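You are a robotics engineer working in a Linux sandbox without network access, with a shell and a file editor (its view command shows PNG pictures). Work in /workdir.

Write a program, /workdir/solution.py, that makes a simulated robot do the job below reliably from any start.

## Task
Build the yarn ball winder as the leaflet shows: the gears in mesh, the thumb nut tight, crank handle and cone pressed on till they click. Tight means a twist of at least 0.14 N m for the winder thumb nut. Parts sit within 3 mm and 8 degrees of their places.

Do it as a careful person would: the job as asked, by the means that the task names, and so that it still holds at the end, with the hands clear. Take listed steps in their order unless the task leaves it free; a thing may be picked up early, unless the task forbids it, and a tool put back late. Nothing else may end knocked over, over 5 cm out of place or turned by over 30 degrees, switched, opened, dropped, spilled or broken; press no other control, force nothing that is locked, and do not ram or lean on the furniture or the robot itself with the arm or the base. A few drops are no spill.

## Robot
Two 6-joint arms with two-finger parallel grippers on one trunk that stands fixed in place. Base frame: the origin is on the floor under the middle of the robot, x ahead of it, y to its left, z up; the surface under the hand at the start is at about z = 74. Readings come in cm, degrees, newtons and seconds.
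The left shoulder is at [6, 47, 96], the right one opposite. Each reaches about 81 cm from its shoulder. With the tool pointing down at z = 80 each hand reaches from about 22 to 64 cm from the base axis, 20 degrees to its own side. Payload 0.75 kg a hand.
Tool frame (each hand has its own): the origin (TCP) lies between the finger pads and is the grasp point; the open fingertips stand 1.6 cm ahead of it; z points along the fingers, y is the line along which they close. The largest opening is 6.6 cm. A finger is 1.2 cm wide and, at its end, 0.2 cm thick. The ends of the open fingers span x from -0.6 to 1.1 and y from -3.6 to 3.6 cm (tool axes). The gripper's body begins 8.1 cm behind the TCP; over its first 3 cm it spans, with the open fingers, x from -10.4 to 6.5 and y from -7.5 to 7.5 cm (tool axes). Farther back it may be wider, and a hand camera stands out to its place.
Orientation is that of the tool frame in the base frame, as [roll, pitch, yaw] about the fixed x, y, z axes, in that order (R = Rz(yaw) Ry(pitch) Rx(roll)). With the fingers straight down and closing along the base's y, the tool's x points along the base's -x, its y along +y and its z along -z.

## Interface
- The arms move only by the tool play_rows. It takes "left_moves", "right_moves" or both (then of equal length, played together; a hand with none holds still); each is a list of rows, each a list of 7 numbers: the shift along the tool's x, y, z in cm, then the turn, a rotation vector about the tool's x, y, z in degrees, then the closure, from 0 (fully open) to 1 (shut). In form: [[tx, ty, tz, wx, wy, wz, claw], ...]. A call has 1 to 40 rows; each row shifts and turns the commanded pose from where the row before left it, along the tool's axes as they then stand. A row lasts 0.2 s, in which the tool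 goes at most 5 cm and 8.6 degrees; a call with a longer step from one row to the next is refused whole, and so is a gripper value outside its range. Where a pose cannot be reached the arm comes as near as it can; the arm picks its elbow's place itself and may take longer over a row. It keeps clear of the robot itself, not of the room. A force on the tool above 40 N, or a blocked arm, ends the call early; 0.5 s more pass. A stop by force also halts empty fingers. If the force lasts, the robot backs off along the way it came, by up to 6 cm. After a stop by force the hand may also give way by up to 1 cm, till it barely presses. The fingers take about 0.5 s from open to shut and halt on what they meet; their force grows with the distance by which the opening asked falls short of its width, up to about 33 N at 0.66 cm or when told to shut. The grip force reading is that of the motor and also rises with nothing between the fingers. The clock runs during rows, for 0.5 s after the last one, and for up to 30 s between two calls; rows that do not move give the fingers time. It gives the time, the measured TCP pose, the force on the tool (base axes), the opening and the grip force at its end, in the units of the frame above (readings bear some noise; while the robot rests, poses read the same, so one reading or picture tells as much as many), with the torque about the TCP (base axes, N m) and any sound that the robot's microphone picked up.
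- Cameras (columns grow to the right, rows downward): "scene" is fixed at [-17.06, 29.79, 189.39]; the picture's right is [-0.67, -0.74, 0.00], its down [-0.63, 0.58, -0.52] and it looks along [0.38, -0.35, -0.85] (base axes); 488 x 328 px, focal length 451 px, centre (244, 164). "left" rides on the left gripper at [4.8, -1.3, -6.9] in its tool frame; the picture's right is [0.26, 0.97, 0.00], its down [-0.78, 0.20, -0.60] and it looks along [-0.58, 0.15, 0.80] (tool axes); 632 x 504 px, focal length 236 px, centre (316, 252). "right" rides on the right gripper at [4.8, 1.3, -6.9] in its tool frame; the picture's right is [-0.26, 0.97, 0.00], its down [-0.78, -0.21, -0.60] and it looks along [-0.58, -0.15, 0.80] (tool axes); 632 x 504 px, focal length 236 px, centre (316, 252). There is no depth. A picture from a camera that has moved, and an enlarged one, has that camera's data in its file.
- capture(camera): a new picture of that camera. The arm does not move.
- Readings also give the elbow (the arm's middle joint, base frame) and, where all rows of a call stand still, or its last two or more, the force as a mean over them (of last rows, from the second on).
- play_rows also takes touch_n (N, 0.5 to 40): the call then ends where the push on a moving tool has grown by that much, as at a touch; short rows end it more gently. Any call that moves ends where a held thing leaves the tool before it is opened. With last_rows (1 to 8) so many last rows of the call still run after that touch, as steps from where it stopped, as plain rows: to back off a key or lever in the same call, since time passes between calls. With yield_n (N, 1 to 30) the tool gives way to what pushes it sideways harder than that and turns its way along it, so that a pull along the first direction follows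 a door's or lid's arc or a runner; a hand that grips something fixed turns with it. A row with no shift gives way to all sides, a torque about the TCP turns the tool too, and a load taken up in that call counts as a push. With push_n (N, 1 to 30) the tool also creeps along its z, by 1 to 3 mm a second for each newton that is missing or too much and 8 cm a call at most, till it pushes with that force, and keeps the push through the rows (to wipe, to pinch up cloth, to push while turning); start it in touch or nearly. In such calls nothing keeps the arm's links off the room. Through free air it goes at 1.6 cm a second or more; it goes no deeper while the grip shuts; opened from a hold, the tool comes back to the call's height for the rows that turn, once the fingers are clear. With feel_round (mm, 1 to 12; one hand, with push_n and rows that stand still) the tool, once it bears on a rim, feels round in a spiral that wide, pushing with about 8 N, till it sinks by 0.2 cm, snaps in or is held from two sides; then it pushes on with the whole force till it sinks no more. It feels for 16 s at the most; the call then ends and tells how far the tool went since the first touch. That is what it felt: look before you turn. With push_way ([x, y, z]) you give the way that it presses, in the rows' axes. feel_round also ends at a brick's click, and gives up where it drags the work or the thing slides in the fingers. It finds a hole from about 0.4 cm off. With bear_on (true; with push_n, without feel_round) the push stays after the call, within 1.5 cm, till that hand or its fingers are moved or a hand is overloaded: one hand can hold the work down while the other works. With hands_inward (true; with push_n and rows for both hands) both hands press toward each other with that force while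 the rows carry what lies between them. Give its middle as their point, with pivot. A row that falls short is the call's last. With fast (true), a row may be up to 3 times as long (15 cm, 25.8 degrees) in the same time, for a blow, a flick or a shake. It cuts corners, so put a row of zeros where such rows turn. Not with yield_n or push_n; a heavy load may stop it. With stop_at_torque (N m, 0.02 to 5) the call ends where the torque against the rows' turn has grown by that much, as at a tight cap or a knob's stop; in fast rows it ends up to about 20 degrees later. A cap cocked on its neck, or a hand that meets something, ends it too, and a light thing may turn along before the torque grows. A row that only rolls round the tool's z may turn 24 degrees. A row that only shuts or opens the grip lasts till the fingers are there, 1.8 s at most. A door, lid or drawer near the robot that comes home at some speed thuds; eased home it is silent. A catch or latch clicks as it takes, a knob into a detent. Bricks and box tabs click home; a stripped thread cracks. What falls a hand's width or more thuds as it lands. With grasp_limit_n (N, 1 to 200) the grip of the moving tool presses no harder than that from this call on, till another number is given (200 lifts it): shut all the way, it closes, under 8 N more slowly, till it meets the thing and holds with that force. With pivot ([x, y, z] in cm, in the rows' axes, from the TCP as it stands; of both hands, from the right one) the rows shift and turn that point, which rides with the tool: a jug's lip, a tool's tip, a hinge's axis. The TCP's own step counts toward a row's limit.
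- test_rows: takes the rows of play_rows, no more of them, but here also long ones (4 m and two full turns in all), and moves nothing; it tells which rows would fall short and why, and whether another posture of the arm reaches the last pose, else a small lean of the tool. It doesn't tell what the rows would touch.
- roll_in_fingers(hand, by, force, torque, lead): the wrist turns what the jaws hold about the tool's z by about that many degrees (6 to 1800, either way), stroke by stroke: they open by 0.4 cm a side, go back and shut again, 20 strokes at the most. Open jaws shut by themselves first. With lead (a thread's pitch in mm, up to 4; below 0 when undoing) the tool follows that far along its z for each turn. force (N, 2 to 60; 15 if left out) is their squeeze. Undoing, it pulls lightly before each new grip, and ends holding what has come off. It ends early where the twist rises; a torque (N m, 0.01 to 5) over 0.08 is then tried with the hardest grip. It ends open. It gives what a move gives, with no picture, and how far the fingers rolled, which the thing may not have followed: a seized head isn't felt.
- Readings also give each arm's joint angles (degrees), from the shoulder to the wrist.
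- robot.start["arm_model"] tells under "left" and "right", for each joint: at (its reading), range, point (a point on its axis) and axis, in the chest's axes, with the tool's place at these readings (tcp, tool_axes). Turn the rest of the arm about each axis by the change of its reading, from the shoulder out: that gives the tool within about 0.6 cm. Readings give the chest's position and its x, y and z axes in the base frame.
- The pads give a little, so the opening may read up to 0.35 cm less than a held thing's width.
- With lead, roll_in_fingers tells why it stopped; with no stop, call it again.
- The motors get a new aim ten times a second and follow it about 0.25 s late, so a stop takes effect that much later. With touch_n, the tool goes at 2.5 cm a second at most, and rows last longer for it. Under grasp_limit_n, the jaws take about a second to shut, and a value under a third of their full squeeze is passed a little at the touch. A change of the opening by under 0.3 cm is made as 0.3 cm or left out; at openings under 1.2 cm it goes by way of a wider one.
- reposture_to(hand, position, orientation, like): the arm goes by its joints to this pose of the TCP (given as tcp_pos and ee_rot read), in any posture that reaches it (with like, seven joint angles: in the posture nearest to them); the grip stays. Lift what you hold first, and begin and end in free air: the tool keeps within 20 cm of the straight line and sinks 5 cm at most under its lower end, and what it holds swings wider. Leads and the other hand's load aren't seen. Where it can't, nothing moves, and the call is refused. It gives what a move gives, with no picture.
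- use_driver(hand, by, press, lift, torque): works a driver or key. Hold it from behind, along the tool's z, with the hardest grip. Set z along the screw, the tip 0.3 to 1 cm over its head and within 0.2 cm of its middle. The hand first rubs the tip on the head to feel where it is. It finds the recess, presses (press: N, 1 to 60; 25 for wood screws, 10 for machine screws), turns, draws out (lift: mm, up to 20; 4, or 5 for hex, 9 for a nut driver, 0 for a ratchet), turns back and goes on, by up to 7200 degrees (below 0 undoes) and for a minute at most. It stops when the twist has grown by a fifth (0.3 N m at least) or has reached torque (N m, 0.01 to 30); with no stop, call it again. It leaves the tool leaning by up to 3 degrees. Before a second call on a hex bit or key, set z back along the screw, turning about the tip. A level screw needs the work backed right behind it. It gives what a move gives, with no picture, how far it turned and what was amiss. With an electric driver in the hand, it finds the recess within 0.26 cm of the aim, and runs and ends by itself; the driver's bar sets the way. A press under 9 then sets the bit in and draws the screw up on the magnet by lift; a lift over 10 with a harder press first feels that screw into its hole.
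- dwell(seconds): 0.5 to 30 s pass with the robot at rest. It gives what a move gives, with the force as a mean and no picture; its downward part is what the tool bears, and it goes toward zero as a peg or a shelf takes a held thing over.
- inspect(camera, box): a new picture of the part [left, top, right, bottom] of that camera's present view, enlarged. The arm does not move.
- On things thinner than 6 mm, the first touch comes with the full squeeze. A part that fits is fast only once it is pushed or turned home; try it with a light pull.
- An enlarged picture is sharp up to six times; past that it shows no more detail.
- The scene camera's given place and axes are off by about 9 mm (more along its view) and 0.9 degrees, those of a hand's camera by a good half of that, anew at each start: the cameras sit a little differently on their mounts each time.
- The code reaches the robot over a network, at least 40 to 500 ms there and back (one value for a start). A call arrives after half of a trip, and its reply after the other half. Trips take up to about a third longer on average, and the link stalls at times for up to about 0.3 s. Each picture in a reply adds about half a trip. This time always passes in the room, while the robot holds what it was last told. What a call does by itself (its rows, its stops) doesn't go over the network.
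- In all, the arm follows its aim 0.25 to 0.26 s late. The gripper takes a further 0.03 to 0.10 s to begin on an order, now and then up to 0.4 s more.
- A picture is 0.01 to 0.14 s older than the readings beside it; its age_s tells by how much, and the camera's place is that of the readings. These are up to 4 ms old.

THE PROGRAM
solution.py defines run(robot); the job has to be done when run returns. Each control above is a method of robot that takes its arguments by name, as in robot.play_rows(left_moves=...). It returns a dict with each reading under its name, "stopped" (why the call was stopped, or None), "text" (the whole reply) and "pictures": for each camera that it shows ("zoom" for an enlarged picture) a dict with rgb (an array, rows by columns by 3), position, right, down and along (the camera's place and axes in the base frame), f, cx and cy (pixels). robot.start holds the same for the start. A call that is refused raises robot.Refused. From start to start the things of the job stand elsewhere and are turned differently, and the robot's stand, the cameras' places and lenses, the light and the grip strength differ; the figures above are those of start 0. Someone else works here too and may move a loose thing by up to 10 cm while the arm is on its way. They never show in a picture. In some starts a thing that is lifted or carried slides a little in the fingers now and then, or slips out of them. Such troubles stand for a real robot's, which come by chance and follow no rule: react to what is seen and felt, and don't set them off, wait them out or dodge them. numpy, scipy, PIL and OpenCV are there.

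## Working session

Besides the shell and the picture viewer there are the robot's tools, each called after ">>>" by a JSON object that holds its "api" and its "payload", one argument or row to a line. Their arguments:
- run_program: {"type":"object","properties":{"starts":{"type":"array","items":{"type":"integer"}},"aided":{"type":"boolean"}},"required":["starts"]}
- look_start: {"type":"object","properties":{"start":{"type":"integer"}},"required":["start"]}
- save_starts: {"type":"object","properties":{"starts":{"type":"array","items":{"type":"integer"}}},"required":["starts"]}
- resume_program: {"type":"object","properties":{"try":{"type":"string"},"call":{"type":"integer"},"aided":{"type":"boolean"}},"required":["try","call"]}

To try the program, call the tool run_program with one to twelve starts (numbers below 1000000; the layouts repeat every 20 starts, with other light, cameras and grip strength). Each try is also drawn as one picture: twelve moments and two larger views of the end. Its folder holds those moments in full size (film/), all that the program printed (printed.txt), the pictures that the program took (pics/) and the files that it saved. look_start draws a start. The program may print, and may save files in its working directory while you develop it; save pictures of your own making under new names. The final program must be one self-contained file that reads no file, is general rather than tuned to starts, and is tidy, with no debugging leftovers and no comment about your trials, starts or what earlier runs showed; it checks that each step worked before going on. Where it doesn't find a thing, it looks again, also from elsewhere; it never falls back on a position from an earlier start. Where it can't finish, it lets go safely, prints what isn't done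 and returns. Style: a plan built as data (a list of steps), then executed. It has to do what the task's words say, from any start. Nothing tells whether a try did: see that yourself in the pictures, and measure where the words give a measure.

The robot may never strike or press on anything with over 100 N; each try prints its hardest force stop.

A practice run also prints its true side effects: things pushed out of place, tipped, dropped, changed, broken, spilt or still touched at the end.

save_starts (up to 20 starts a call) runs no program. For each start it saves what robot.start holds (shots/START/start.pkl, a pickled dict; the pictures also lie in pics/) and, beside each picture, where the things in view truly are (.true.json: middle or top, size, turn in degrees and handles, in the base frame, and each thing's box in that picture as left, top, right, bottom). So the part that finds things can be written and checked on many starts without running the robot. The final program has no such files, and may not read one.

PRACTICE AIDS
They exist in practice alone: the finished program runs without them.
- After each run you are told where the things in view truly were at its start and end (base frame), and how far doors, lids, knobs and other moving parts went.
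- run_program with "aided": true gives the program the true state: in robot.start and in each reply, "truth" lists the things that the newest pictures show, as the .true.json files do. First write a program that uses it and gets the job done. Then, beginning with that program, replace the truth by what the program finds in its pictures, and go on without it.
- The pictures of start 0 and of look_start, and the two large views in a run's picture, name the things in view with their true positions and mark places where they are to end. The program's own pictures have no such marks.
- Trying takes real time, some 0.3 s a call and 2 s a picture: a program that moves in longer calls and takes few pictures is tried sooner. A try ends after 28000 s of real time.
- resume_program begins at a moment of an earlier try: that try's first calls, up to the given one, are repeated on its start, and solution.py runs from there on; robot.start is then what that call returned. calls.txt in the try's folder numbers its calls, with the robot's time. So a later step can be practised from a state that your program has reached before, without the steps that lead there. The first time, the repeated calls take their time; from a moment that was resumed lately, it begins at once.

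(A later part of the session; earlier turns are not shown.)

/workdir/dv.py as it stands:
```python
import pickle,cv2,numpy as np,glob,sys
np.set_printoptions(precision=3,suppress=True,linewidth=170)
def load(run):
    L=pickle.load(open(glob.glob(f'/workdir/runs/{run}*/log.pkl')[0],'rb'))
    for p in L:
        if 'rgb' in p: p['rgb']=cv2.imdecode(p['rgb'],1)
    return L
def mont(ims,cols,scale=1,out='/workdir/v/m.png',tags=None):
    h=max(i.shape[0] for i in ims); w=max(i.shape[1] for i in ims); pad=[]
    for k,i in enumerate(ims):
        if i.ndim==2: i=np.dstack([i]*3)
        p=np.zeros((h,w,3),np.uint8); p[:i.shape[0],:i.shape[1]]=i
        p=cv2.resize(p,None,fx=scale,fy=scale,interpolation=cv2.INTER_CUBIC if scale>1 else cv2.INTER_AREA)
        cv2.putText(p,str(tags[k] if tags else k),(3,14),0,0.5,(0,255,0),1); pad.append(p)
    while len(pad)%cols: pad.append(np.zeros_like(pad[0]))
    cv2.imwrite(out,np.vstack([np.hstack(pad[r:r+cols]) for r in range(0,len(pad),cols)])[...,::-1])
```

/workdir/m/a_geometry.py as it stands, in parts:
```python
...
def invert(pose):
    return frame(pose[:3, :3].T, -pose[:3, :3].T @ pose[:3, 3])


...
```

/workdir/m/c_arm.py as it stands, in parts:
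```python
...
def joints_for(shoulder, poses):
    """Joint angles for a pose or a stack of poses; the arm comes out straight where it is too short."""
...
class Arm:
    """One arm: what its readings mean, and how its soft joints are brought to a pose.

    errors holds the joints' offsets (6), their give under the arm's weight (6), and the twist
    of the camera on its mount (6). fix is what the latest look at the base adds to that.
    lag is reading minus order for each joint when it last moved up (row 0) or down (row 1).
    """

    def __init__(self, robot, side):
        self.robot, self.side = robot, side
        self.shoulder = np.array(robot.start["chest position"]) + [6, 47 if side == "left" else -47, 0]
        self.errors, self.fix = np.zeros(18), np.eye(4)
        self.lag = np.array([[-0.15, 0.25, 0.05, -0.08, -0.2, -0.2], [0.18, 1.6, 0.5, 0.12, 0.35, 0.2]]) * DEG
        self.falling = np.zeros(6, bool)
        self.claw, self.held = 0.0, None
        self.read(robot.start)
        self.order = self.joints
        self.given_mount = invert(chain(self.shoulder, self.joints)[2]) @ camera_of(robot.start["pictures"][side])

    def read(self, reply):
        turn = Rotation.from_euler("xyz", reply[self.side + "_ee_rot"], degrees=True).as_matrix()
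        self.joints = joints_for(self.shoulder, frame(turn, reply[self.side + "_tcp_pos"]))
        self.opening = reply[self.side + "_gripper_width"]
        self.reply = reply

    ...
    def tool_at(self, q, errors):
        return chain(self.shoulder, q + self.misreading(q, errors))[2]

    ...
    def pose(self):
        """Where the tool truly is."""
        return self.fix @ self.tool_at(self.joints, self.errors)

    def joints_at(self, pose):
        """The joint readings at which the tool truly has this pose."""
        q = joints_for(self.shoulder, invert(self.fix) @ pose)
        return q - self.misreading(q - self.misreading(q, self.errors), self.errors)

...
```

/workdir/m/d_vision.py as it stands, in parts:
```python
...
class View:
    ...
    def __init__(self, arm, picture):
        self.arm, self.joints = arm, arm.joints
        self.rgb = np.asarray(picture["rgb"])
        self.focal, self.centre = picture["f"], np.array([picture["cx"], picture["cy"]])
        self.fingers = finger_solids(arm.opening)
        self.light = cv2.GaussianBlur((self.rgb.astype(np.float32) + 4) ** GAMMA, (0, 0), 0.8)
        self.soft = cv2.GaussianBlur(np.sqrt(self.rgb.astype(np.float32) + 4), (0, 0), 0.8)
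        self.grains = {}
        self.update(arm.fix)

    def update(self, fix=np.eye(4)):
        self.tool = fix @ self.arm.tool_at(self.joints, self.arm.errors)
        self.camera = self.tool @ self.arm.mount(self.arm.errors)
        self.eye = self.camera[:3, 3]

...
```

```bash
cd /workdir; cat dv2.py t14.py t18.py
```

```text
import glob,pickle,sys,time,copy
exec(''.join(open(f).read() for f in sorted(glob.glob('/workdir/m/[a-w]_*.py'))))
from dv import mont
def loadlog(run):
    L=pickle.load(open(glob.glob(f'/workdir/runs/{run}*/log.pkl')[0],'rb'))
    for p in L:
        if 'rgb' in p: p['rgb']=cv2.imdecode(p['rgb'],1)
    return L
def stitched(L):
    T=[p for p in L if p['tag']=='tile']
    return [{**a,'rgb':np.hstack([a['rgb'],b['rgb']]),'truth':a['truth']+b['truth']} for a,b in zip(T[::2],T[1::2])]
class FakeRobot:
    def __init__(s,L):
        s.start=dict(L[0]['read']); s.start['pictures']={}
        for h in('left','right'):
            p=[p for p in L if p.get('cam')==h][0]; s.start['pictures'][h]=p
            for k in('_ee_rot','_tcp_pos'): s.start[h+k]=p['read'][h+k]
def mkview(arms,p):
    a=arms[p['cam']]; a.read(p['read']); v=View(a,p); v.p=p; return v
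def overlay(v,items,k=1,img=None):
    img=cv2.resize(v.rgb,None,fx=k,fy=k,interpolation=cv2.INTER_CUBIC) if img is None else img
    for s,M,*c in items:
        for u in v.edges(s,M)[1]: cv2.circle(img,tuple((((u*k)-.5)*16).astype(int)),10,c[0] if c else (0,255,0),-1,cv2.LINE_AA,4)
    return img
exec(open('dv2.py').read())
def setup(run,cal=True,show=False):
    L=loadlog(run); rb=FakeRobot(L); arms={h:Arm(rb,h) for h in('left','right')}
    S=stitched(L)
    for p in S:
        g=np.median(p['rgb'][:,630:632].mean(1)+1,0)/np.median(p['rgb'][:,632:634].mean(1)+1,0)
        a,b=p['rgb'][:,631].astype(float)+1,p['rgb'][:,632].astype(float)+1
        p['rgb']=p['rgb'].astype(np.float32); p['rgb'][:,632:]*=np.median(a/b,0); p['rgb']=p['rgb'].clip(0,255).astype(np.uint8)
    V=[mkview(arms,p) for p in S]; C=[mkview(arms,p) for p in L if p['tag']=='cal']
    t=time.time(); sights=[]
    for h in arms:
        s,f=sight_fingers([v for v in V if v.arm.side==h]); sights.append(s); print(h,'fingers',round(f.score,2),f.count,end=' ')
    base=Thing(BASE,find_base(V))
    for reach in(5,1.5,.4):
        ss=[]; fs=[]
        for v in V+(C if cal else []):
            v.update(); f=sight_base(v,base,(),reach); fs.append(f)
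            if f.score>.4 and f.count>90: ss.append(sighting(v,BASE.shape,f))
        calibrate(list(arms.values()),base,sights+ss)
        if show: print(reach,[(round(float(f.score),2),f.count) for f in fs])
    for v in V+C: v.update()
    print('base',base.pose[:3,3],heading_of(base.pose)/DEG,'t',round(time.time()-t,1))
    if show:
        for h,a in arms.items(): print(h,a.errors[:12]/DEG,a.errors[12:15],a.errors[15:]/DEG)
        for s in sights+ss:
            tool=s.arm.tool_at(s.joints,s.arm.errors); P=tool if s.fingers else base.pose; M=tool@s.arm.mount(s.arm.errors)@s.seen
            d=difference(M,P,tool[:3,3]); e=difference(M,P,P[:3,3] if s.fingers else base.middle); print(s.arm.side[0],d[:3],d[3:]/DEG,round(e@s.weight@e,1))
    return L,arms,V,C,base,sights,ss
if __name__=='__main__':
    for r in sys.argv[1:]: setup(r,show=True)
args=__import__('sys').argv[1:]; __name__='x'; exec(open('t14.py').read())
NAMES={'spacer':'brass spacer','thumb nut':'winder thumb nut','cone':'winding cone','holder':'parts holder'}
ims=[]
for r in args:
    L,arms,V,C,base,sights,ss=setup(r); things=[base]
    T={(t['name'],tuple(t['centre'])):t for p in L for t in p['truth'] if 'size' in t}
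    t0=time.time(); M=find_leaflet(V[2]); things.append(Thing(LEAFLET,M)); f=fit([V[2]],LEAFLET.shape,M,spread(1,1)); print('  leaflet',round(time.time()-t0),M[:2,3],heading_of(M)/DEG,f.score,f.count,[(t['centre'],t['yaw']) for t in T.values() if t['name']=='leaflet' and t['centre'][1]<20])
    for kind,n in((LARGE_GEAR,1),(FULL_HOLDER,1),(SMALL_GEAR,1),(CONE,1),(SPACER,2),(NUT,1),(CRANK,1)):
        t0=time.time()
        extra=[apply(base.pose,(x,0,DECK)) for x in(-9,0,9)] if kind is CRANK else []
        F=detect(V,kind,things,extra); out=[]; got=[]
        for f in F:
            mid=apply(f.pose,kind.shape.middle)
            ts=[t for t in T.values() if t['name']==NAMES.get(kind.name,kind.name)]
            if kind is FULL_HOLDER: mid=apply(f.pose,(0,0,1.6))
            if kind is CONE: mid=apply(f.pose,(0,0,4.6))
            t=min(ts,key=lambda t:np.linalg.norm(mid-t['centre'])); e=mid-t['centre']
            if len(got)<n and all(np.linalg.norm(g.middle-mid)>1.5 for g in got):
                got.append(Thing(kind,f.pose)); out.append(f'*{f.merit:.2f} {e.round(1)} yaw {heading_of(f.pose)/DEG:.0f}/{t["yaw"]:.0f} tilt {tilt_of(f.pose)/DEG:.0f}/{t["tilt"]}')
            elif len(out)<n+2: out.append(f'{f.merit:.2f} d{np.linalg.norm(e):.1f}')
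        things+=got; print(f'  {kind.name:12s} {time.time()-t0:.0f}s',' | '.join(out))
    ims+=[overlay(V[i],[(t.shape,t.pose) for t in things]) for i in(2,3)]
mont(ims,2,.62)
```

```bash
cd /workdir && cat x_survey.py tab.py mont.py; ls shots/0 shots/0/pics runs; cat runs/010_start20/printed.txt | head -30; cat runs/010_start20/calls.txt | head -8; python tab.py | head -60
```

```text
import pickle
LOOKS = {"right": [(27,-36,106,15,0),(41,-38,106,15,12),(44,-18,106,15,28),(38,-12,104,20,8),(26,-10,106,15,0)],
         "left": [(27,16,106,-15,0),(41,16,106,-15,14)]}
CAL = {"right": [(44,-20,96,70,20),(42,-8,95,-40,15),(44,-10,94,120,10),(48,-12,92,20,40),(46,-12,93,-90,15),(44,-14,92,0,0)],
       "left": [(40,2,100,-60,25),(38,0,97,-10,25),(40,-2,96,-100,25),(44,2,95,-40,45)]}
def run(robot):
    arms = {s: Arm(robot, s) for s in ("left", "right")}
    log = []
    def go(a, v):
        q = a.joints_at(hand_pose(v[:3], *v[3:]))
        if joint_room(q) < -3*DEG: print('skip', v, q/DEG); return False
        n = int(abs(q-a.joints).max()/DEG/5)+3
        t = np.arange(1,n+1)/n
        a.follow(a.joints+(q-a.joints)*(t*t*(3-2*t))[:,None], 2); return True
    def snap(a, tag, box=None):
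        r = robot.capture(camera=a.side) if box is None else robot.inspect(camera=a.side, box=box)
        p = dict(r['pictures'][a.side if box is None else 'zoom']); p.update(cam=a.side, tag=tag, read={k:v for k,v in a.reply.items() if k not in('pictures','text','arm_model')}, truth=r.get('truth'), falling=a.falling.copy(), order=a.order)
        p['rgb']=cv2.imencode('.jpg',p['rgb'],[1,97,cv2.IMWRITE_JPEG_SAMPLING_FACTOR,cv2.IMWRITE_JPEG_SAMPLING_FACTOR_444])[1]; log.append(p)
    for a in arms.values(): a.anchor()
    go(arms['left'], (27,32,106,-15,0))
    for s in ("right","left"):
        a = arms[s]
        for v in LOOKS[s]:
            if go(a, v): snap(a,'tile',[0,0,316,252]); snap(a,'tile',[316,0,632,252])
        for v in CAL[s]:
            if go(a, v): snap(a,'cal')
        go(a,(27,32 if s=='left' else -36,106,0,0))
    pickle.dump(log, open('log.pkl','wb'))
import json,pickle,numpy as np
for s in range(20):
    d={}
    for c in ('scene','left','right'):
        for t in json.load(open(f'shots/{s}/pics/000_{c}.true.json'))['things']:
            if 'size' in t: d[(t['name'],tuple(t['centre']))]=t
    st=pickle.load(open(f'shots/{s}/start.pkl','rb'))
    print('==',s,st['left_tcp_pos'],st['right_tcp_pos'],st['chest position'], st['pictures']['scene']['position'], st['pictures']['scene']['f'],st['pictures']['left']['f'],st['pictures']['right']['f'])
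    for k,t in sorted(d.items()):
        print('   ',t['name'].ljust(20),t['centre'],t['size'],t['yaw'],t['tilt'])
import sys,cv2,numpy as np
out,cols,scale=sys.argv[1],int(sys.argv[2]),float(sys.argv[3])
ims=[cv2.imread(f) for f in sys.argv[4:]]
ims=[i for i in ims if i is not None]
h=max(i.shape[0] for i in ims); w=max(i.shape[1] for i in ims)
pad=[]
for i,f in zip(ims,sys.argv[4:]):
    p=np.zeros((h,w,3),np.uint8); p[:i.shape[0],:i.shape[1]]=i
    p=cv2.resize(p,None,fx=scale,fy=scale,interpolation=cv2.INTER_CUBIC if scale>1 else cv2.INTER_AREA)
    cv2.putText(p,f.split('/')[-1][:-4],(3,12),0,0.45,(0,255,0),1)
    pad.append(p)
while len(pad)%cols: pad.append(np.zeros_like(pad[0]))
cv2.imwrite(out,np.vstack([np.hstack(pad[r:r+cols]) for r in range(0,len(pad),cols)]))
runs:
002_start1
003_start19
004_start19
005_start2
005_start5
006_start13
007_start13
008_start13
009_start13
010_start20
010_start22
010_start25
010_start29

shots/0:
pics
start.pkl

shots/0/pics:
000_left.json
000_left.png
000_left.true.json
000_right.json
000_right.png
000_right.true.json
000_scene.json
000_scene.png
000_scene.true.json
1 0.9 s reposture_to
2 1.8 s reposture_to
3 6.0 s play_rows
4 9.3 s play_rows
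5 9.6 s inspect
6 9.9 s inspect
7 12.4 s play_rows
8 12.7 s inspect
== 0 [34.46, 7.1, 97.84] [31.11, -16.78, 108.88] [-0.0, 0.01, 96.01] [-17.06  29.79 189.39] 450.6 235.7 235.7
    brass spacer         [22.8, -25.4, 74.5] [2.2, 2.2, 1.0] 44.0 0
    brass spacer         [31.8, 10.5, 74.5] [2.2, 2.2, 1.0] 23.0 0
    crank handle         [40.6, -4.1, 76.9] [1.9, 1.9, 4.9] -117.0 87
    large gear           [38.0, -42.6, 75.7] [13.5, 13.5, 3.4] 104.0 0
    leaflet              [67.1, -6.3, 87.3] [42.0, 19.3, 26.5] -90.0 0
    parts holder         [45.2, 10.0, 75.6] [12.0, 4.8, 3.2] -90.0 0
    safety pin box       [42.5, 29.0, 74.8] [7.5, 4.5, 1.7] -97.0 0
    small gear           [49.3, -2.7, 76.0] [6.3, 6.2, 4.0] 88.0 0
    winder thumb nut     [21.4, -6.6, 74.6] [2.8, 2.8, 1.3] -87.0 0
    winding cone         [52.4, -18.4, 76.6] [7.0, 7.0, 9.2] -33.0 102
    yarn guide           [45.2, 13.0, 80.0] [1.6, 2.0, 11.6] -90.0 0
== 1 [33.87, 9.77, 97.85] [31.29, -16.45, 110.64] [0.02, -0.01, 96.0] [ 29.77  46.01 155.51] 384.5 235.7 235.7
    brass spacer         [42.6, 9.2, 74.5] [2.2, 2.2, 1.0] -38.0 0
    brass spacer         [59.5, -14.1, 74.5] [2.2, 2.2, 1.0] -99.0 0
    crank handle         [31.7, 10.2, 74.9] [1.9, 1.9, 4.9] 133.0 88
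    large gear           [55.4, -37.5, 75.7] [13.5, 13.5, 3.4] -177.0 0
    parts holder         [54.0, 12.3, 75.6] [12.0, 4.8, 3.2] -105.0 0
    safety pin box       [52.5, 29.0, 74.8] [7.5, 4.5, 1.7] -97.0 0
    small gear           [59.4, -2.3, 76.0] [6.3, 6.2, 4.0] -80.0 0
    winder thumb nut     [37.1, 3.8, 74.6] [2.8, 2.8, 1.3] 152.0 0
    winding cone         [60.8, -20.8, 76.6] [7.0, 7.0, 9.2] 33.0 102
    yarn guide           [54.7, 15.2, 80.0] [1.6, 2.0, 11.6] -105.0 0
== 2 [34.76, 5.42, 97.79] [39.57, -37.55, 103.95] [0.01, 0.0, 95.99] [-47.91  55.24 163.88] 450.6 235.7 235.7
    brass spacer         [27.9, -49.5, 74.5] [2.2, 2.2, 1.0] -143.0 0
    brass spacer         [46.3, -21.6, 74.5] [2.2, 2.2, 1.0] 99.0 0
    large gear           [56.0, -39.2, 75.7] [13.5, 13.5, 3.4] 60.0 0
    leaflet              [64.8, -4.6, 87.3] [42.0, 19.3, 26.5] -76.0 0
    parts holder         [44.9, 4.9, 75.6] [12.0, 4.8, 3.2] -89.0 0
    safety pin box       [42.5, 24.0, 74.8] [7.5, 4.5, 1.7] -97.0 0
    small gear           [29.9, 15.0, 76.0] [6.3, 6.2, 4.0] 74.0 0
    winder thumb nut     [28.1, -30.6, 74.6] [2.8, 2.8, 1.3] -113.0 0
    winding cone         [39.6, -46.0, 76.6] [7.0, 7.0, 9.2] 99.0 102
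    yarn guide           [44.8, 7.9, 80.0] [1.6, 2.0, 11.6] -89.0 0
== 3 [28.75, 1.65, 103.66] [36.33, -27.88, 101.01] [0.01, 0.0, 95.99] [  1.25  56.79 176.73] 450.6 235.7 235.7
    brass spacer         [59.8, -17.7, 74.5] [2.2, 2.2, 1.0] 68.0 0
    brass spacer         [60.2, -27.2, 74.5] [2.2, 2.2, 1.0] -73.0 0
    crank handle         [54.2, 1.9, 74.9] [1.9, 1.9, 4.9] 175.0 88
    large gear           [47.0, -38.7, 75.7] [13.5, 13.5, 3.4] 89.0 0
    leaflet              [74.9, -16.7, 87.3] [42.0, 19.3, 26.5] -90.0 0
    parts holder         [42.8, 10.6, 75.6] [12.0, 4.8, 3.2] -88.0 0
    small gear           [58.7, -9.3, 76.0] [6.3, 6.2, 4.0] -46.0 0
    winder thumb nut     [29.9, -33.0, 74.6] [2.8, 2.8, 1.3] -117.0 0
    winding cone         [35.6, -12.6, 76.6] [7.0, 7.0, 9.2] -30.0 102
    yarn guide           [42.7, 13.6, 80.0] [1.6, 2.0, 11.6] -88.0 0
== 4 [28.06, 6.67, 107.11] [33.84, -24.42, 105.67] [0.01, -0.0, 95.99] [  3.02  50.29 189.02] 450.6 235.7 235.7
    brass spacer         [34.2, -18.0, 74.5] [2.2, 2.2, 1.0] 124.0 0
    brass spacer         [59.8, -3.2, 74.5] [2.2, 2.2, 1.0] -4.0 0
    crank handle         [30.9, -9.6, 74.9] [1.9, 1.9, 4.9] -135.0 88
    large gear           [45.4, -41.0, 75.7] [13.5, 13.5, 3.4] -172.0 0
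    parts holder         [43.2, 8.4, 75.6] [12.0, 4.8, 3.2] -112.0 0
    safety pin box       [52.5, 24.0, 74.8] [7.5, 4.5, 1.7] -97.0 0
    small gear           [31.2, -28.8, 76.0] [6.3, 6.2, 4.0] -103.0 0
    winder thumb nut     [58.7, -11.7, 74.6] [2.8, 2.8, 1.3] -90.0 0
    winding cone         [58.1, -21.2, 76.6] [7.0, 7.0, 9.2] 43.0 102
    yarn guide           [44.3, 11.2, 80.0] [1.6, 2.0, 11.6] -112.0 0
== 5 [34.39, 7.43, 100.93] [35.51, -21.97, 104.51] [0.01, -0.0, 96.01] [ 29.41 -13.24 174.13] 365.7 235.7 235.7
    brass spacer         [44.7, -12.2, 74.5] [2.2, 2.2, 1.0] 142.0 0
    brass spacer         [60.8, 8.7, 74.5] [2.2, 2.2, 1.0] -8.0 0
    crank handle         [44.3, -16.5, 74.9] [1.9, 1.9, 4.9] 150.0 88
```

View /workdir/start0/pics/000_scene.png

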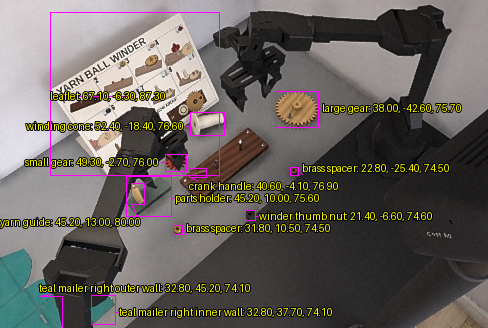

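```bash
cd /workdir && python - <<'E'
import json,pickle,numpy as np
for s in range(20):
    d={}
    for c in ('scene','left','right'):
        for t in json.load(open(f'shots/{s}/pics/000_{c}.true.json'))['things']:
            if 'size' in t: d[(t['name'],tuple(t['centre']))]=t
    ab={'brass spacer':'sp','crank handle':'cr','large gear':'LG','small gear':'sg','winder thumb nut':'nut','winding cone':'co','yarn guide':'gd','leaflet':'lf'}
    print(s,' '.join(f"{ab[t['name']]}({t['centre'][0]:.0f},{t['centre'][1]:.0f}"+(f",{t['yaw']:.0f}" if ab[t['name']] in('cr','co','gd','lf') else '')+')' for k,t in sorted(d.items()) if t['name'] in ab))
print(json.load(open('shots/0/pics/000_scene.true.json')).keys())
print([t for t in json.load(open('shots/0/pics/000_scene.true.json'))['things'] if 'size' not in t][:3])
E
ls -la base1.pkl base2.pkl; ls runs/010_start20 runs/010_start20/pics | head -20
```

```text
0 sp(23,-25) sp(32,10) cr(41,-4,-117) LG(38,-43) lf(67,-6,-90) sg(49,-3) nut(21,-7) co(52,-18,-33) gd(45,13,-90)
1 sp(43,9) sp(60,-14) cr(32,10,133) LG(55,-38) sg(59,-2) nut(37,4) co(61,-21,33) gd(55,15,-105)
2 sp(28,-50) sp(46,-22) LG(56,-39) lf(65,-5,-76) sg(30,15) nut(28,-31) co(40,-46,99) gd(45,8,-89)
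3 sp(60,-18) sp(60,-27) cr(54,2,175) LG(47,-39) lf(75,-17,-90) sg(59,-9) nut(30,-33) co(36,-13,-30) gd(43,14,-88)
4 sp(34,-18) sp(60,-3) cr(31,-10,-135) LG(45,-41) sg(31,-29) nut(59,-12) co(58,-21,43) gd(44,11,-112)
5 sp(45,-12) sp(61,9) cr(44,-16,150) LG(55,-37) sg(68,-9) nut(40,0) co(38,-30,-128) gd(49,13,-80)
6 sp(31,-32) sp(39,20) cr(35,-12,-153) LG(53,-33) lf(73,-13,-90) sg(36,6) nut(52,-4) co(33,-43,-56) gd(50,12,-87)
7 sp(31,-2) sp(42,3) cr(58,-1,-168) LG(63,-33) sg(42,12) nut(48,-37) co(45,-30,-130) gd(59,15,-79)
8 sp(28,6) sp(28,-27) cr(54,18,-5) LG(55,-32) sg(39,2) nut(34,-24) co(30,-48,-105) gd(54,2,-77)
9 sp(42,-5) sp(62,15) cr(42,-4,-169) LG(56,-33) sg(32,0) nut(57,-20) co(37,-42,-169) gd(58,6,-69)
10 sp(26,-2) sp(30,-39) cr(48,-3,-11) LG(44,-44) lf(68,-19,-90) sg(50,-24) nut(28,-16) co(24,-25,5) gd(50,8,-110)
11 sp(28,-8) sp(37,-36) cr(41,-26,-128) LG(58,-45) lf(66,-14,-83) sg(32,2) nut(27,-32) co(39,-48,-147) gd(44,11,-79)
12 sp(37,-1) sp(38,-23) cr(59,-22,27) LG(60,-34) sg(62,-11) nut(37,-29) co(35,-42,-106) gd(52,8,-123)
13 sp(35,-11) sp(38,-32) cr(58,-25,-36) LG(49,-37) lf(78,-19,-84) sg(32,0) nut(35,-17) co(33,-43,-90) gd(57,13,-108)
14 sp(52,6) sp(57,2) cr(40,4,178) LG(56,-37) sg(32,-27) nut(35,4) co(61,-20,-118) gd(52,19,-97)
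15 sp(22,5) sp(54,14) cr(51,22,-56) LG(44,-37) lf(68,-6,-88) sg(27,-9) nut(21,-28) co(46,-21,89) gd(49,2,-63)
16 sp(24,-39) sp(31,-37) cr(34,-11,-149) LG(53,-41) sg(31,-2) nut(34,-22) co(33,-52,19) gd(45,10,-111)
17 sp(45,-14) sp(63,-5) cr(38,-14,-117) LG(56,-39) sg(39,13) nut(37,-5) co(36,-23,-166) gd(63,10,-98)
18 sp(28,13) sp(29,-32) cr(54,-10,65) LG(49,-38) sg(34,22) nut(30,-13) co(56,-16,50) gd(46,15,-62)
19 sp(35,-22) sp(41,14) cr(33,17,121) LG(64,-38) lf(68,-2,-86) sg(31,6) nut(32,-5) co(30,-44,-92) gd(51,14,-98)
dict_keys(['time_s', 'things'])
[{'name': 'teal mailer right inner wall', 'centre': [32.8, 37.7, 74.1], 'handles': [[32.8, 35.1, 74.1]], 'moves': 'turns', 'axis': [-1.0, 0.0, 0.0], 'pivot': [32.8, 41.1, 74.1], 'now': 0.0, 'shut_open': [90.0, 0.0], 'box': [91, 295, 115, 324]}, {'name': 'teal mailer right wall top', 'centre': [32.8, 41.4, 74.1], 'moves': 'turns', 'axis': [-1.0, 0.0, 0.0], 'pivot': [32.8, 41.8, 74.1], 'now': 0.0, 'shut_open': [90.0, 0.0]}, {'name': 'teal mailer right outer wall', 'centre': [32.8, 45.2, 74.1], 'moves': 'turns', 'axis': [-1.0, 0.0, 0.0], 'pivot': [32.8, 48.7, 74.1], 'now': 0.0, 'shut_open': [90.0, 0.0], 'box': [39, 296, 62, 328]}]
-rw-r--r-- 1 agent agent 4849 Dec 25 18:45 base1.pkl
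-rw-r--r-- 1 agent agent 4801 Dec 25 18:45 base2.pkl
runs/010_start20:
calls.txt
film
film.png
log.pkl
pics
printed.txt
solution.py

runs/010_start20/pics:
000_left.json
000_left.png
000_right.json
000_right.png
000_scene.json
000_scene.png
006_zoom.json
006_zoom.png
007_zoom.json
007_zoom.png
```

```bash
cd /workdir && python - <<'E'
import re
p='m/c_arm.py'; s=open(p).read()
s=s.replace("""    of the camera on its mount (6). fix is what the latest look at the base adds to that.
""","""    of the camera on its mount (6).
""")
s=s.replace("self.errors, self.fix = np.zeros(18), np.eye(4)","self.errors = np.zeros(18)")
s=s.replace("return self.fix @ self.tool_at(self.joints, self.errors)","return self.tool_at(self.joints, self.errors)")
s=s.replace('''        """The joint readings at which the tool truly has this pose."""
        q = joints_for(self.shoulder, invert(self.fix) @ pose)''','''        """The joint readings at which the tool truly has this pose."""
        q = joints_for(self.shoulder, pose)''')
open(p,'w').write(s)
p='m/d_vision.py'; s=open(p).read()
s=s.replace("self.update(arm.fix)","self.update()").replace("def update(self, fix=np.eye(4)):","def update(self):").replace("fix @ self.arm.tool_at","self.arm.tool_at")
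open(p,'w').write(s)
E
cat > /tmp/z.py <<'E'
import pickle,glob,cv2,numpy as np
L=pickle.load(open('runs/010_start20/log.pkl','rb'))
for p in L[:3]: print({k:(v if k not in('rgb','read','truth') else cv2.imdecode(v,1).shape if k=='rgb' else '') for k,v in p.items()})
print(L[0]['read'])
E
python /tmp/z.py; cat runs/009_start13/printed.txt | tail -30 | cut -c1-400
```

```text
{'position': array([ 21.73, -36.18, 113.22]), 'right': array([-0.0012,  1.    ,  0.0058]), 'down': array([ 0.7943, -0.0026,  0.6076]), 'along': array([ 0.6076,  0.0054, -0.7942]), 'f': 471.5, 'cx': 632.0, 'cy': 504.0, 'age_s': 0.019, 'rgb': (504, 632, 3), 'cam': 'right', 'tag': 'tile', 'read': '', 'truth': '', 'falling': array([ True,  True, False,  True,  True,  True]), 'order': array([ 0.4793717 , -0.43111986,  1.97046884, -0.0020944 ,  1.56733708,
        0.21722325])}
{'position': array([ 21.73, -36.19, 113.21]), 'right': array([-0.0012,  1.    ,  0.0058]), 'down': array([ 0.7943, -0.0026,  0.6076]), 'along': array([ 0.6076,  0.0053, -0.7942]), 'f': 471.5, 'cx': 0.0, 'cy': 504.0, 'age_s': 0.022, 'rgb': (504, 632, 3), 'cam': 'right', 'tag': 'tile', 'read': '', 'truth': '', 'falling': array([ True,  True, False,  True,  True,  True]), 'order': array([ 0.4793717 , -0.43111986,  1.97046884, -0.0020944 ,  1.56733708,
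        0.21722325])}
{'position': array([ 34.53, -38.52, 111.7 ]), 'right': array([-0.0127,  0.9985,  0.0533]), 'down': array([ 0.6696, -0.0311,  0.742 ]), 'along': array([ 0.7426,  0.0451, -0.6682]), 'f': 471.5, 'cx': 632.0, 'cy': 504.0, 'age_s': 0.045, 'rgb': (504, 632, 3), 'cam': 'right', 'tag': 'tile', 'read': '', 'truth': '', 'falling': array([ True, False,  True, False,  True,  True]), 'order': array([ 0.24723542, -0.1348827 ,  1.72413323,  0.00384171,  1.32371795,
       -0.01524704])}
{'stopped': None, 'clock': 9.3, 'left_tcp_pos': [26.99, 32.02, 106.33], 'left_ee_rot': [-179.8, 0.7, 165.1], 'left_wrist_force': [4.8, -3.3, 1.8], 'left_mean force': [5.48, -4.4, 2.81], 'left_ft_torque': [0.05, 0.0, 0.06], 'left_gripper_width': 6.6, 'left_finger_force': 0.1, 'left_joint angles': [35.5, -19.6, 0.0, 109.6, 0.0, 89.3, 20.5], 'left_elbow': [2.4, 49.61, 126.28], 'right_tcp_pos': [26.88, -36.09, 106.3], 'right_ee_rot': [179.8, 0.8, -165.2], 'right_wrist_force': [5.4, 4.3, 4.0], 'right_mean force': [5.75, 4.05, 4.13], 'right_ft_torque': [-0.19, 0.3, -0.01], 'right_gripper_width': 6.6, 'right_finger_force': 0.0, 'right_joint angles': [27.6, -23.9, 0.0, 113.0, 0.0, 90.1, 12.7], 'right_elbow': [0.11, -50.1, 125.82], "right joints allow a turn about the tool's z of": [160.0, -180.0], 'chest position': [0.0, 0.0, 95.97], 'chest axes': [[1.0, 0.0, 0.0], [0.0, 1.0, 0.0], [0.0, 0.0, 1.0]], 'truth': [{'name': 'brass spacer', 'centre': [31.8, 10.5, 74.5], 'size': [2.2, 2.2, 1.0], 'yaw': 23.0, 'tilt': 0, 'foot_top_z': [74.0, 75.0]}, {'name': 'brass spacer', 'centre': [22.8, -25.4, 74.5], 'size': [2.2, 2.2, 1.0], 'yaw': 44.0, 'tilt': 0, 'foot_top_z': [74.0, 75.0]}, {'name': 'large gear', 'centre': [38.0, -42.6, 75.7], 'size': [13.5, 13.5, 3.4], 'yaw': 104.0, 'tilt': 0, 'foot_top_z':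 [74.0, 77.4]}, {'name': 'small gear', 'centre': [49.3, -2.7, 76.0], 'size': [6.3, 6.2, 4.0], 'yaw': 88.0, 'tilt': 0, 'foot_top_z': [74.0, 78.0]}, {'name': 'yarn guide', 'centre': [45.2, 13.0, 80.0], 'size': [1.6, 2.0, 11.6], 'yaw': -90.0, 'tilt': 0, 'foot_top_z': [74.2, 85.7]}, {'name': 'winder thumb nut', 'centre': [21.4, -6.6, 74.6], 'size': [2.8, 2.8, 1.3], 'yaw': -87.0, 'tilt': 0, 'foot_top_z': [74.0, 75.3]}, {'name': 'crank handle', 'centre': [40.6, -4.1, 76.9], 'size': [1.9, 1.9, 4.9], 'yaw': -117.0, 'tilt': 87, 'foot_top_z': [75.8, 78.0]}, {'name': 'winding cone', 'centre': [52.4, -18.4, 76.6], 'size': [7.0, 7.0, 9.2], 'yaw': -33.0, 'tilt': 102, 'foot_top_z': [70.8, 82.3]}, {'name': 'teal mailer right inner wall', 'centre': [32.8, 37.7, 74.1], 'handles': [[32.8, 35.1, 74.1]], 'moves': 'turns', 'axis': [-1.0, 0.0, 0.0], 'pivot': [32.8, 41.1, 74.1], 'now': 0.0, 'shut_open': [90.0, 0.0]}, {'name': 'teal mailer right wall top', 'centre': [32.8, 41.4, 74.1], 'moves': 'turns', 'axis': [-1.0, 0.0, 0.0], 'pivot': [32.8, 41.8, 74.1], 'now': 0.0, 'shut_open': [90.0, 0.0]}, {'name': 'teal mailer right outer wall', 'centre': [32.8, 45.2, 74.1], 'moves': 'turns', 'axis': [-1.0, 0.0, 0.0], 'pivot': [32.8, 48.7, 74.1], 'now': 0.0, 'shut_open': [90.0, 0.0]}, {'name': 'teal mailer right front ear', 'centre': [23.1, 46.1, 74.1], 'handles': [[23.5, 43.8, 74.1]], 'moves': 'turns', 'axis': [-1.0, 0.0, 0.0], 'pivot': [22.9, 49.0, 74.1], 'now': -0.0, 'shut_open': [90.0, 0.0]}, {'name': 'safety pin box', 'centre': [42.5, 29.0, 74.8], 'size': [7.5, 4.5, 1.7], 'yaw': -97.0, 'tilt': 0, 'foot_top_z': [74.0, 75.7]}, {'name': 'teal mailer right back ear', 'centre': [42.5, 46.1, 74.1], 'handles': [[42.1, 43.8, 74.1]], 'moves': 'turns', 'axis': [-1.0, 0.0, 0.0], 'pivot': [42.7, 49.0, 74.1], 'now':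 0.0, 'shut_open': [90.0, 0.0]}, {'name': 'teal mailer front wall', 'centre': [23.0, 59.0, 74.1], 'moves': 'turns', 'axis': [0.0, 1.0, 0.0], 'pivot': [26.4, 59.0, 74.1], 'now': 0.0, 'shut_open': [90.0, 0.0]}, {'name': 'teal mailer', 'centre': [32.8, 59.0, 74.1], 'size': [20.6, 12.8, 0.3], 'yaw': -90.0, 'tilt': 0, 'foot_top_z': [74.0, 74.3]}]}
right_ee_rot: [-179.9, -0.3, -179.9]
right_wrist_force: [-1.4, -1.6, 0.1]
right_mean force: [-2.27, -2.11, -0.13]
right_ft_torque: [0.17, -0.22, 0.08]
right_gripper_width: 6.6
right_finger_force: 0.1
right_joint angles: [45.0, 21.5, 0.0, 129.3, 0.3, 29.6, 44.5]
right_elbow: [17.7, -35.31, 121.7]
chest position: [0.01, 0.02, 96.01]
chest axes: [[1.0, 0.0, 0.0], [0.0, 1.0, 0.0], [0.0, 0.0, 1.0]]
clock: 58.7
left_tcp_pos: [24.85, 30.13, 107.98]
left_ee_rot: [-179.5, 0.5, 150.0]
left_wrist_force: [0.6, -0.7, 0.4]
left_ft_torque: [0.03, 0.02, 0.01]
left_gripper_width: 6.6
left_finger_force: 0.1
left_joint angles: [41.5, -20.4, 0.0, 107.0, 0.4, 92.8, 11.5]
left_elbow: [2.41, 50.19, 126.2]
right_tcp_pos: [27.78, -25.24, 78.03]
right_ee_rot: [-179.3, -0.7, 179.9]
right_wrist_force: [1.3, -0.1, -7.3]
right_ft_torque: [0.21, -0.15, -0.06]
right_gripper_width: 6.6
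right_finger_force: 0.1
right_joint angles: [44.9, 17.0, 0.0, 129.3, 0.1, 34.7, 44.8]
right_elbow: [16.21, -36.78, 122.89]
right joints allow a turn about the tool's z of: [130.0, -220.0]
chest position: [0.01, 0.02, 96.01]
chest axes: [[1.0, 0.0, 0.0], [0.0, 1.0, 0.0], [0.0, 0.0, 1.0]]
```

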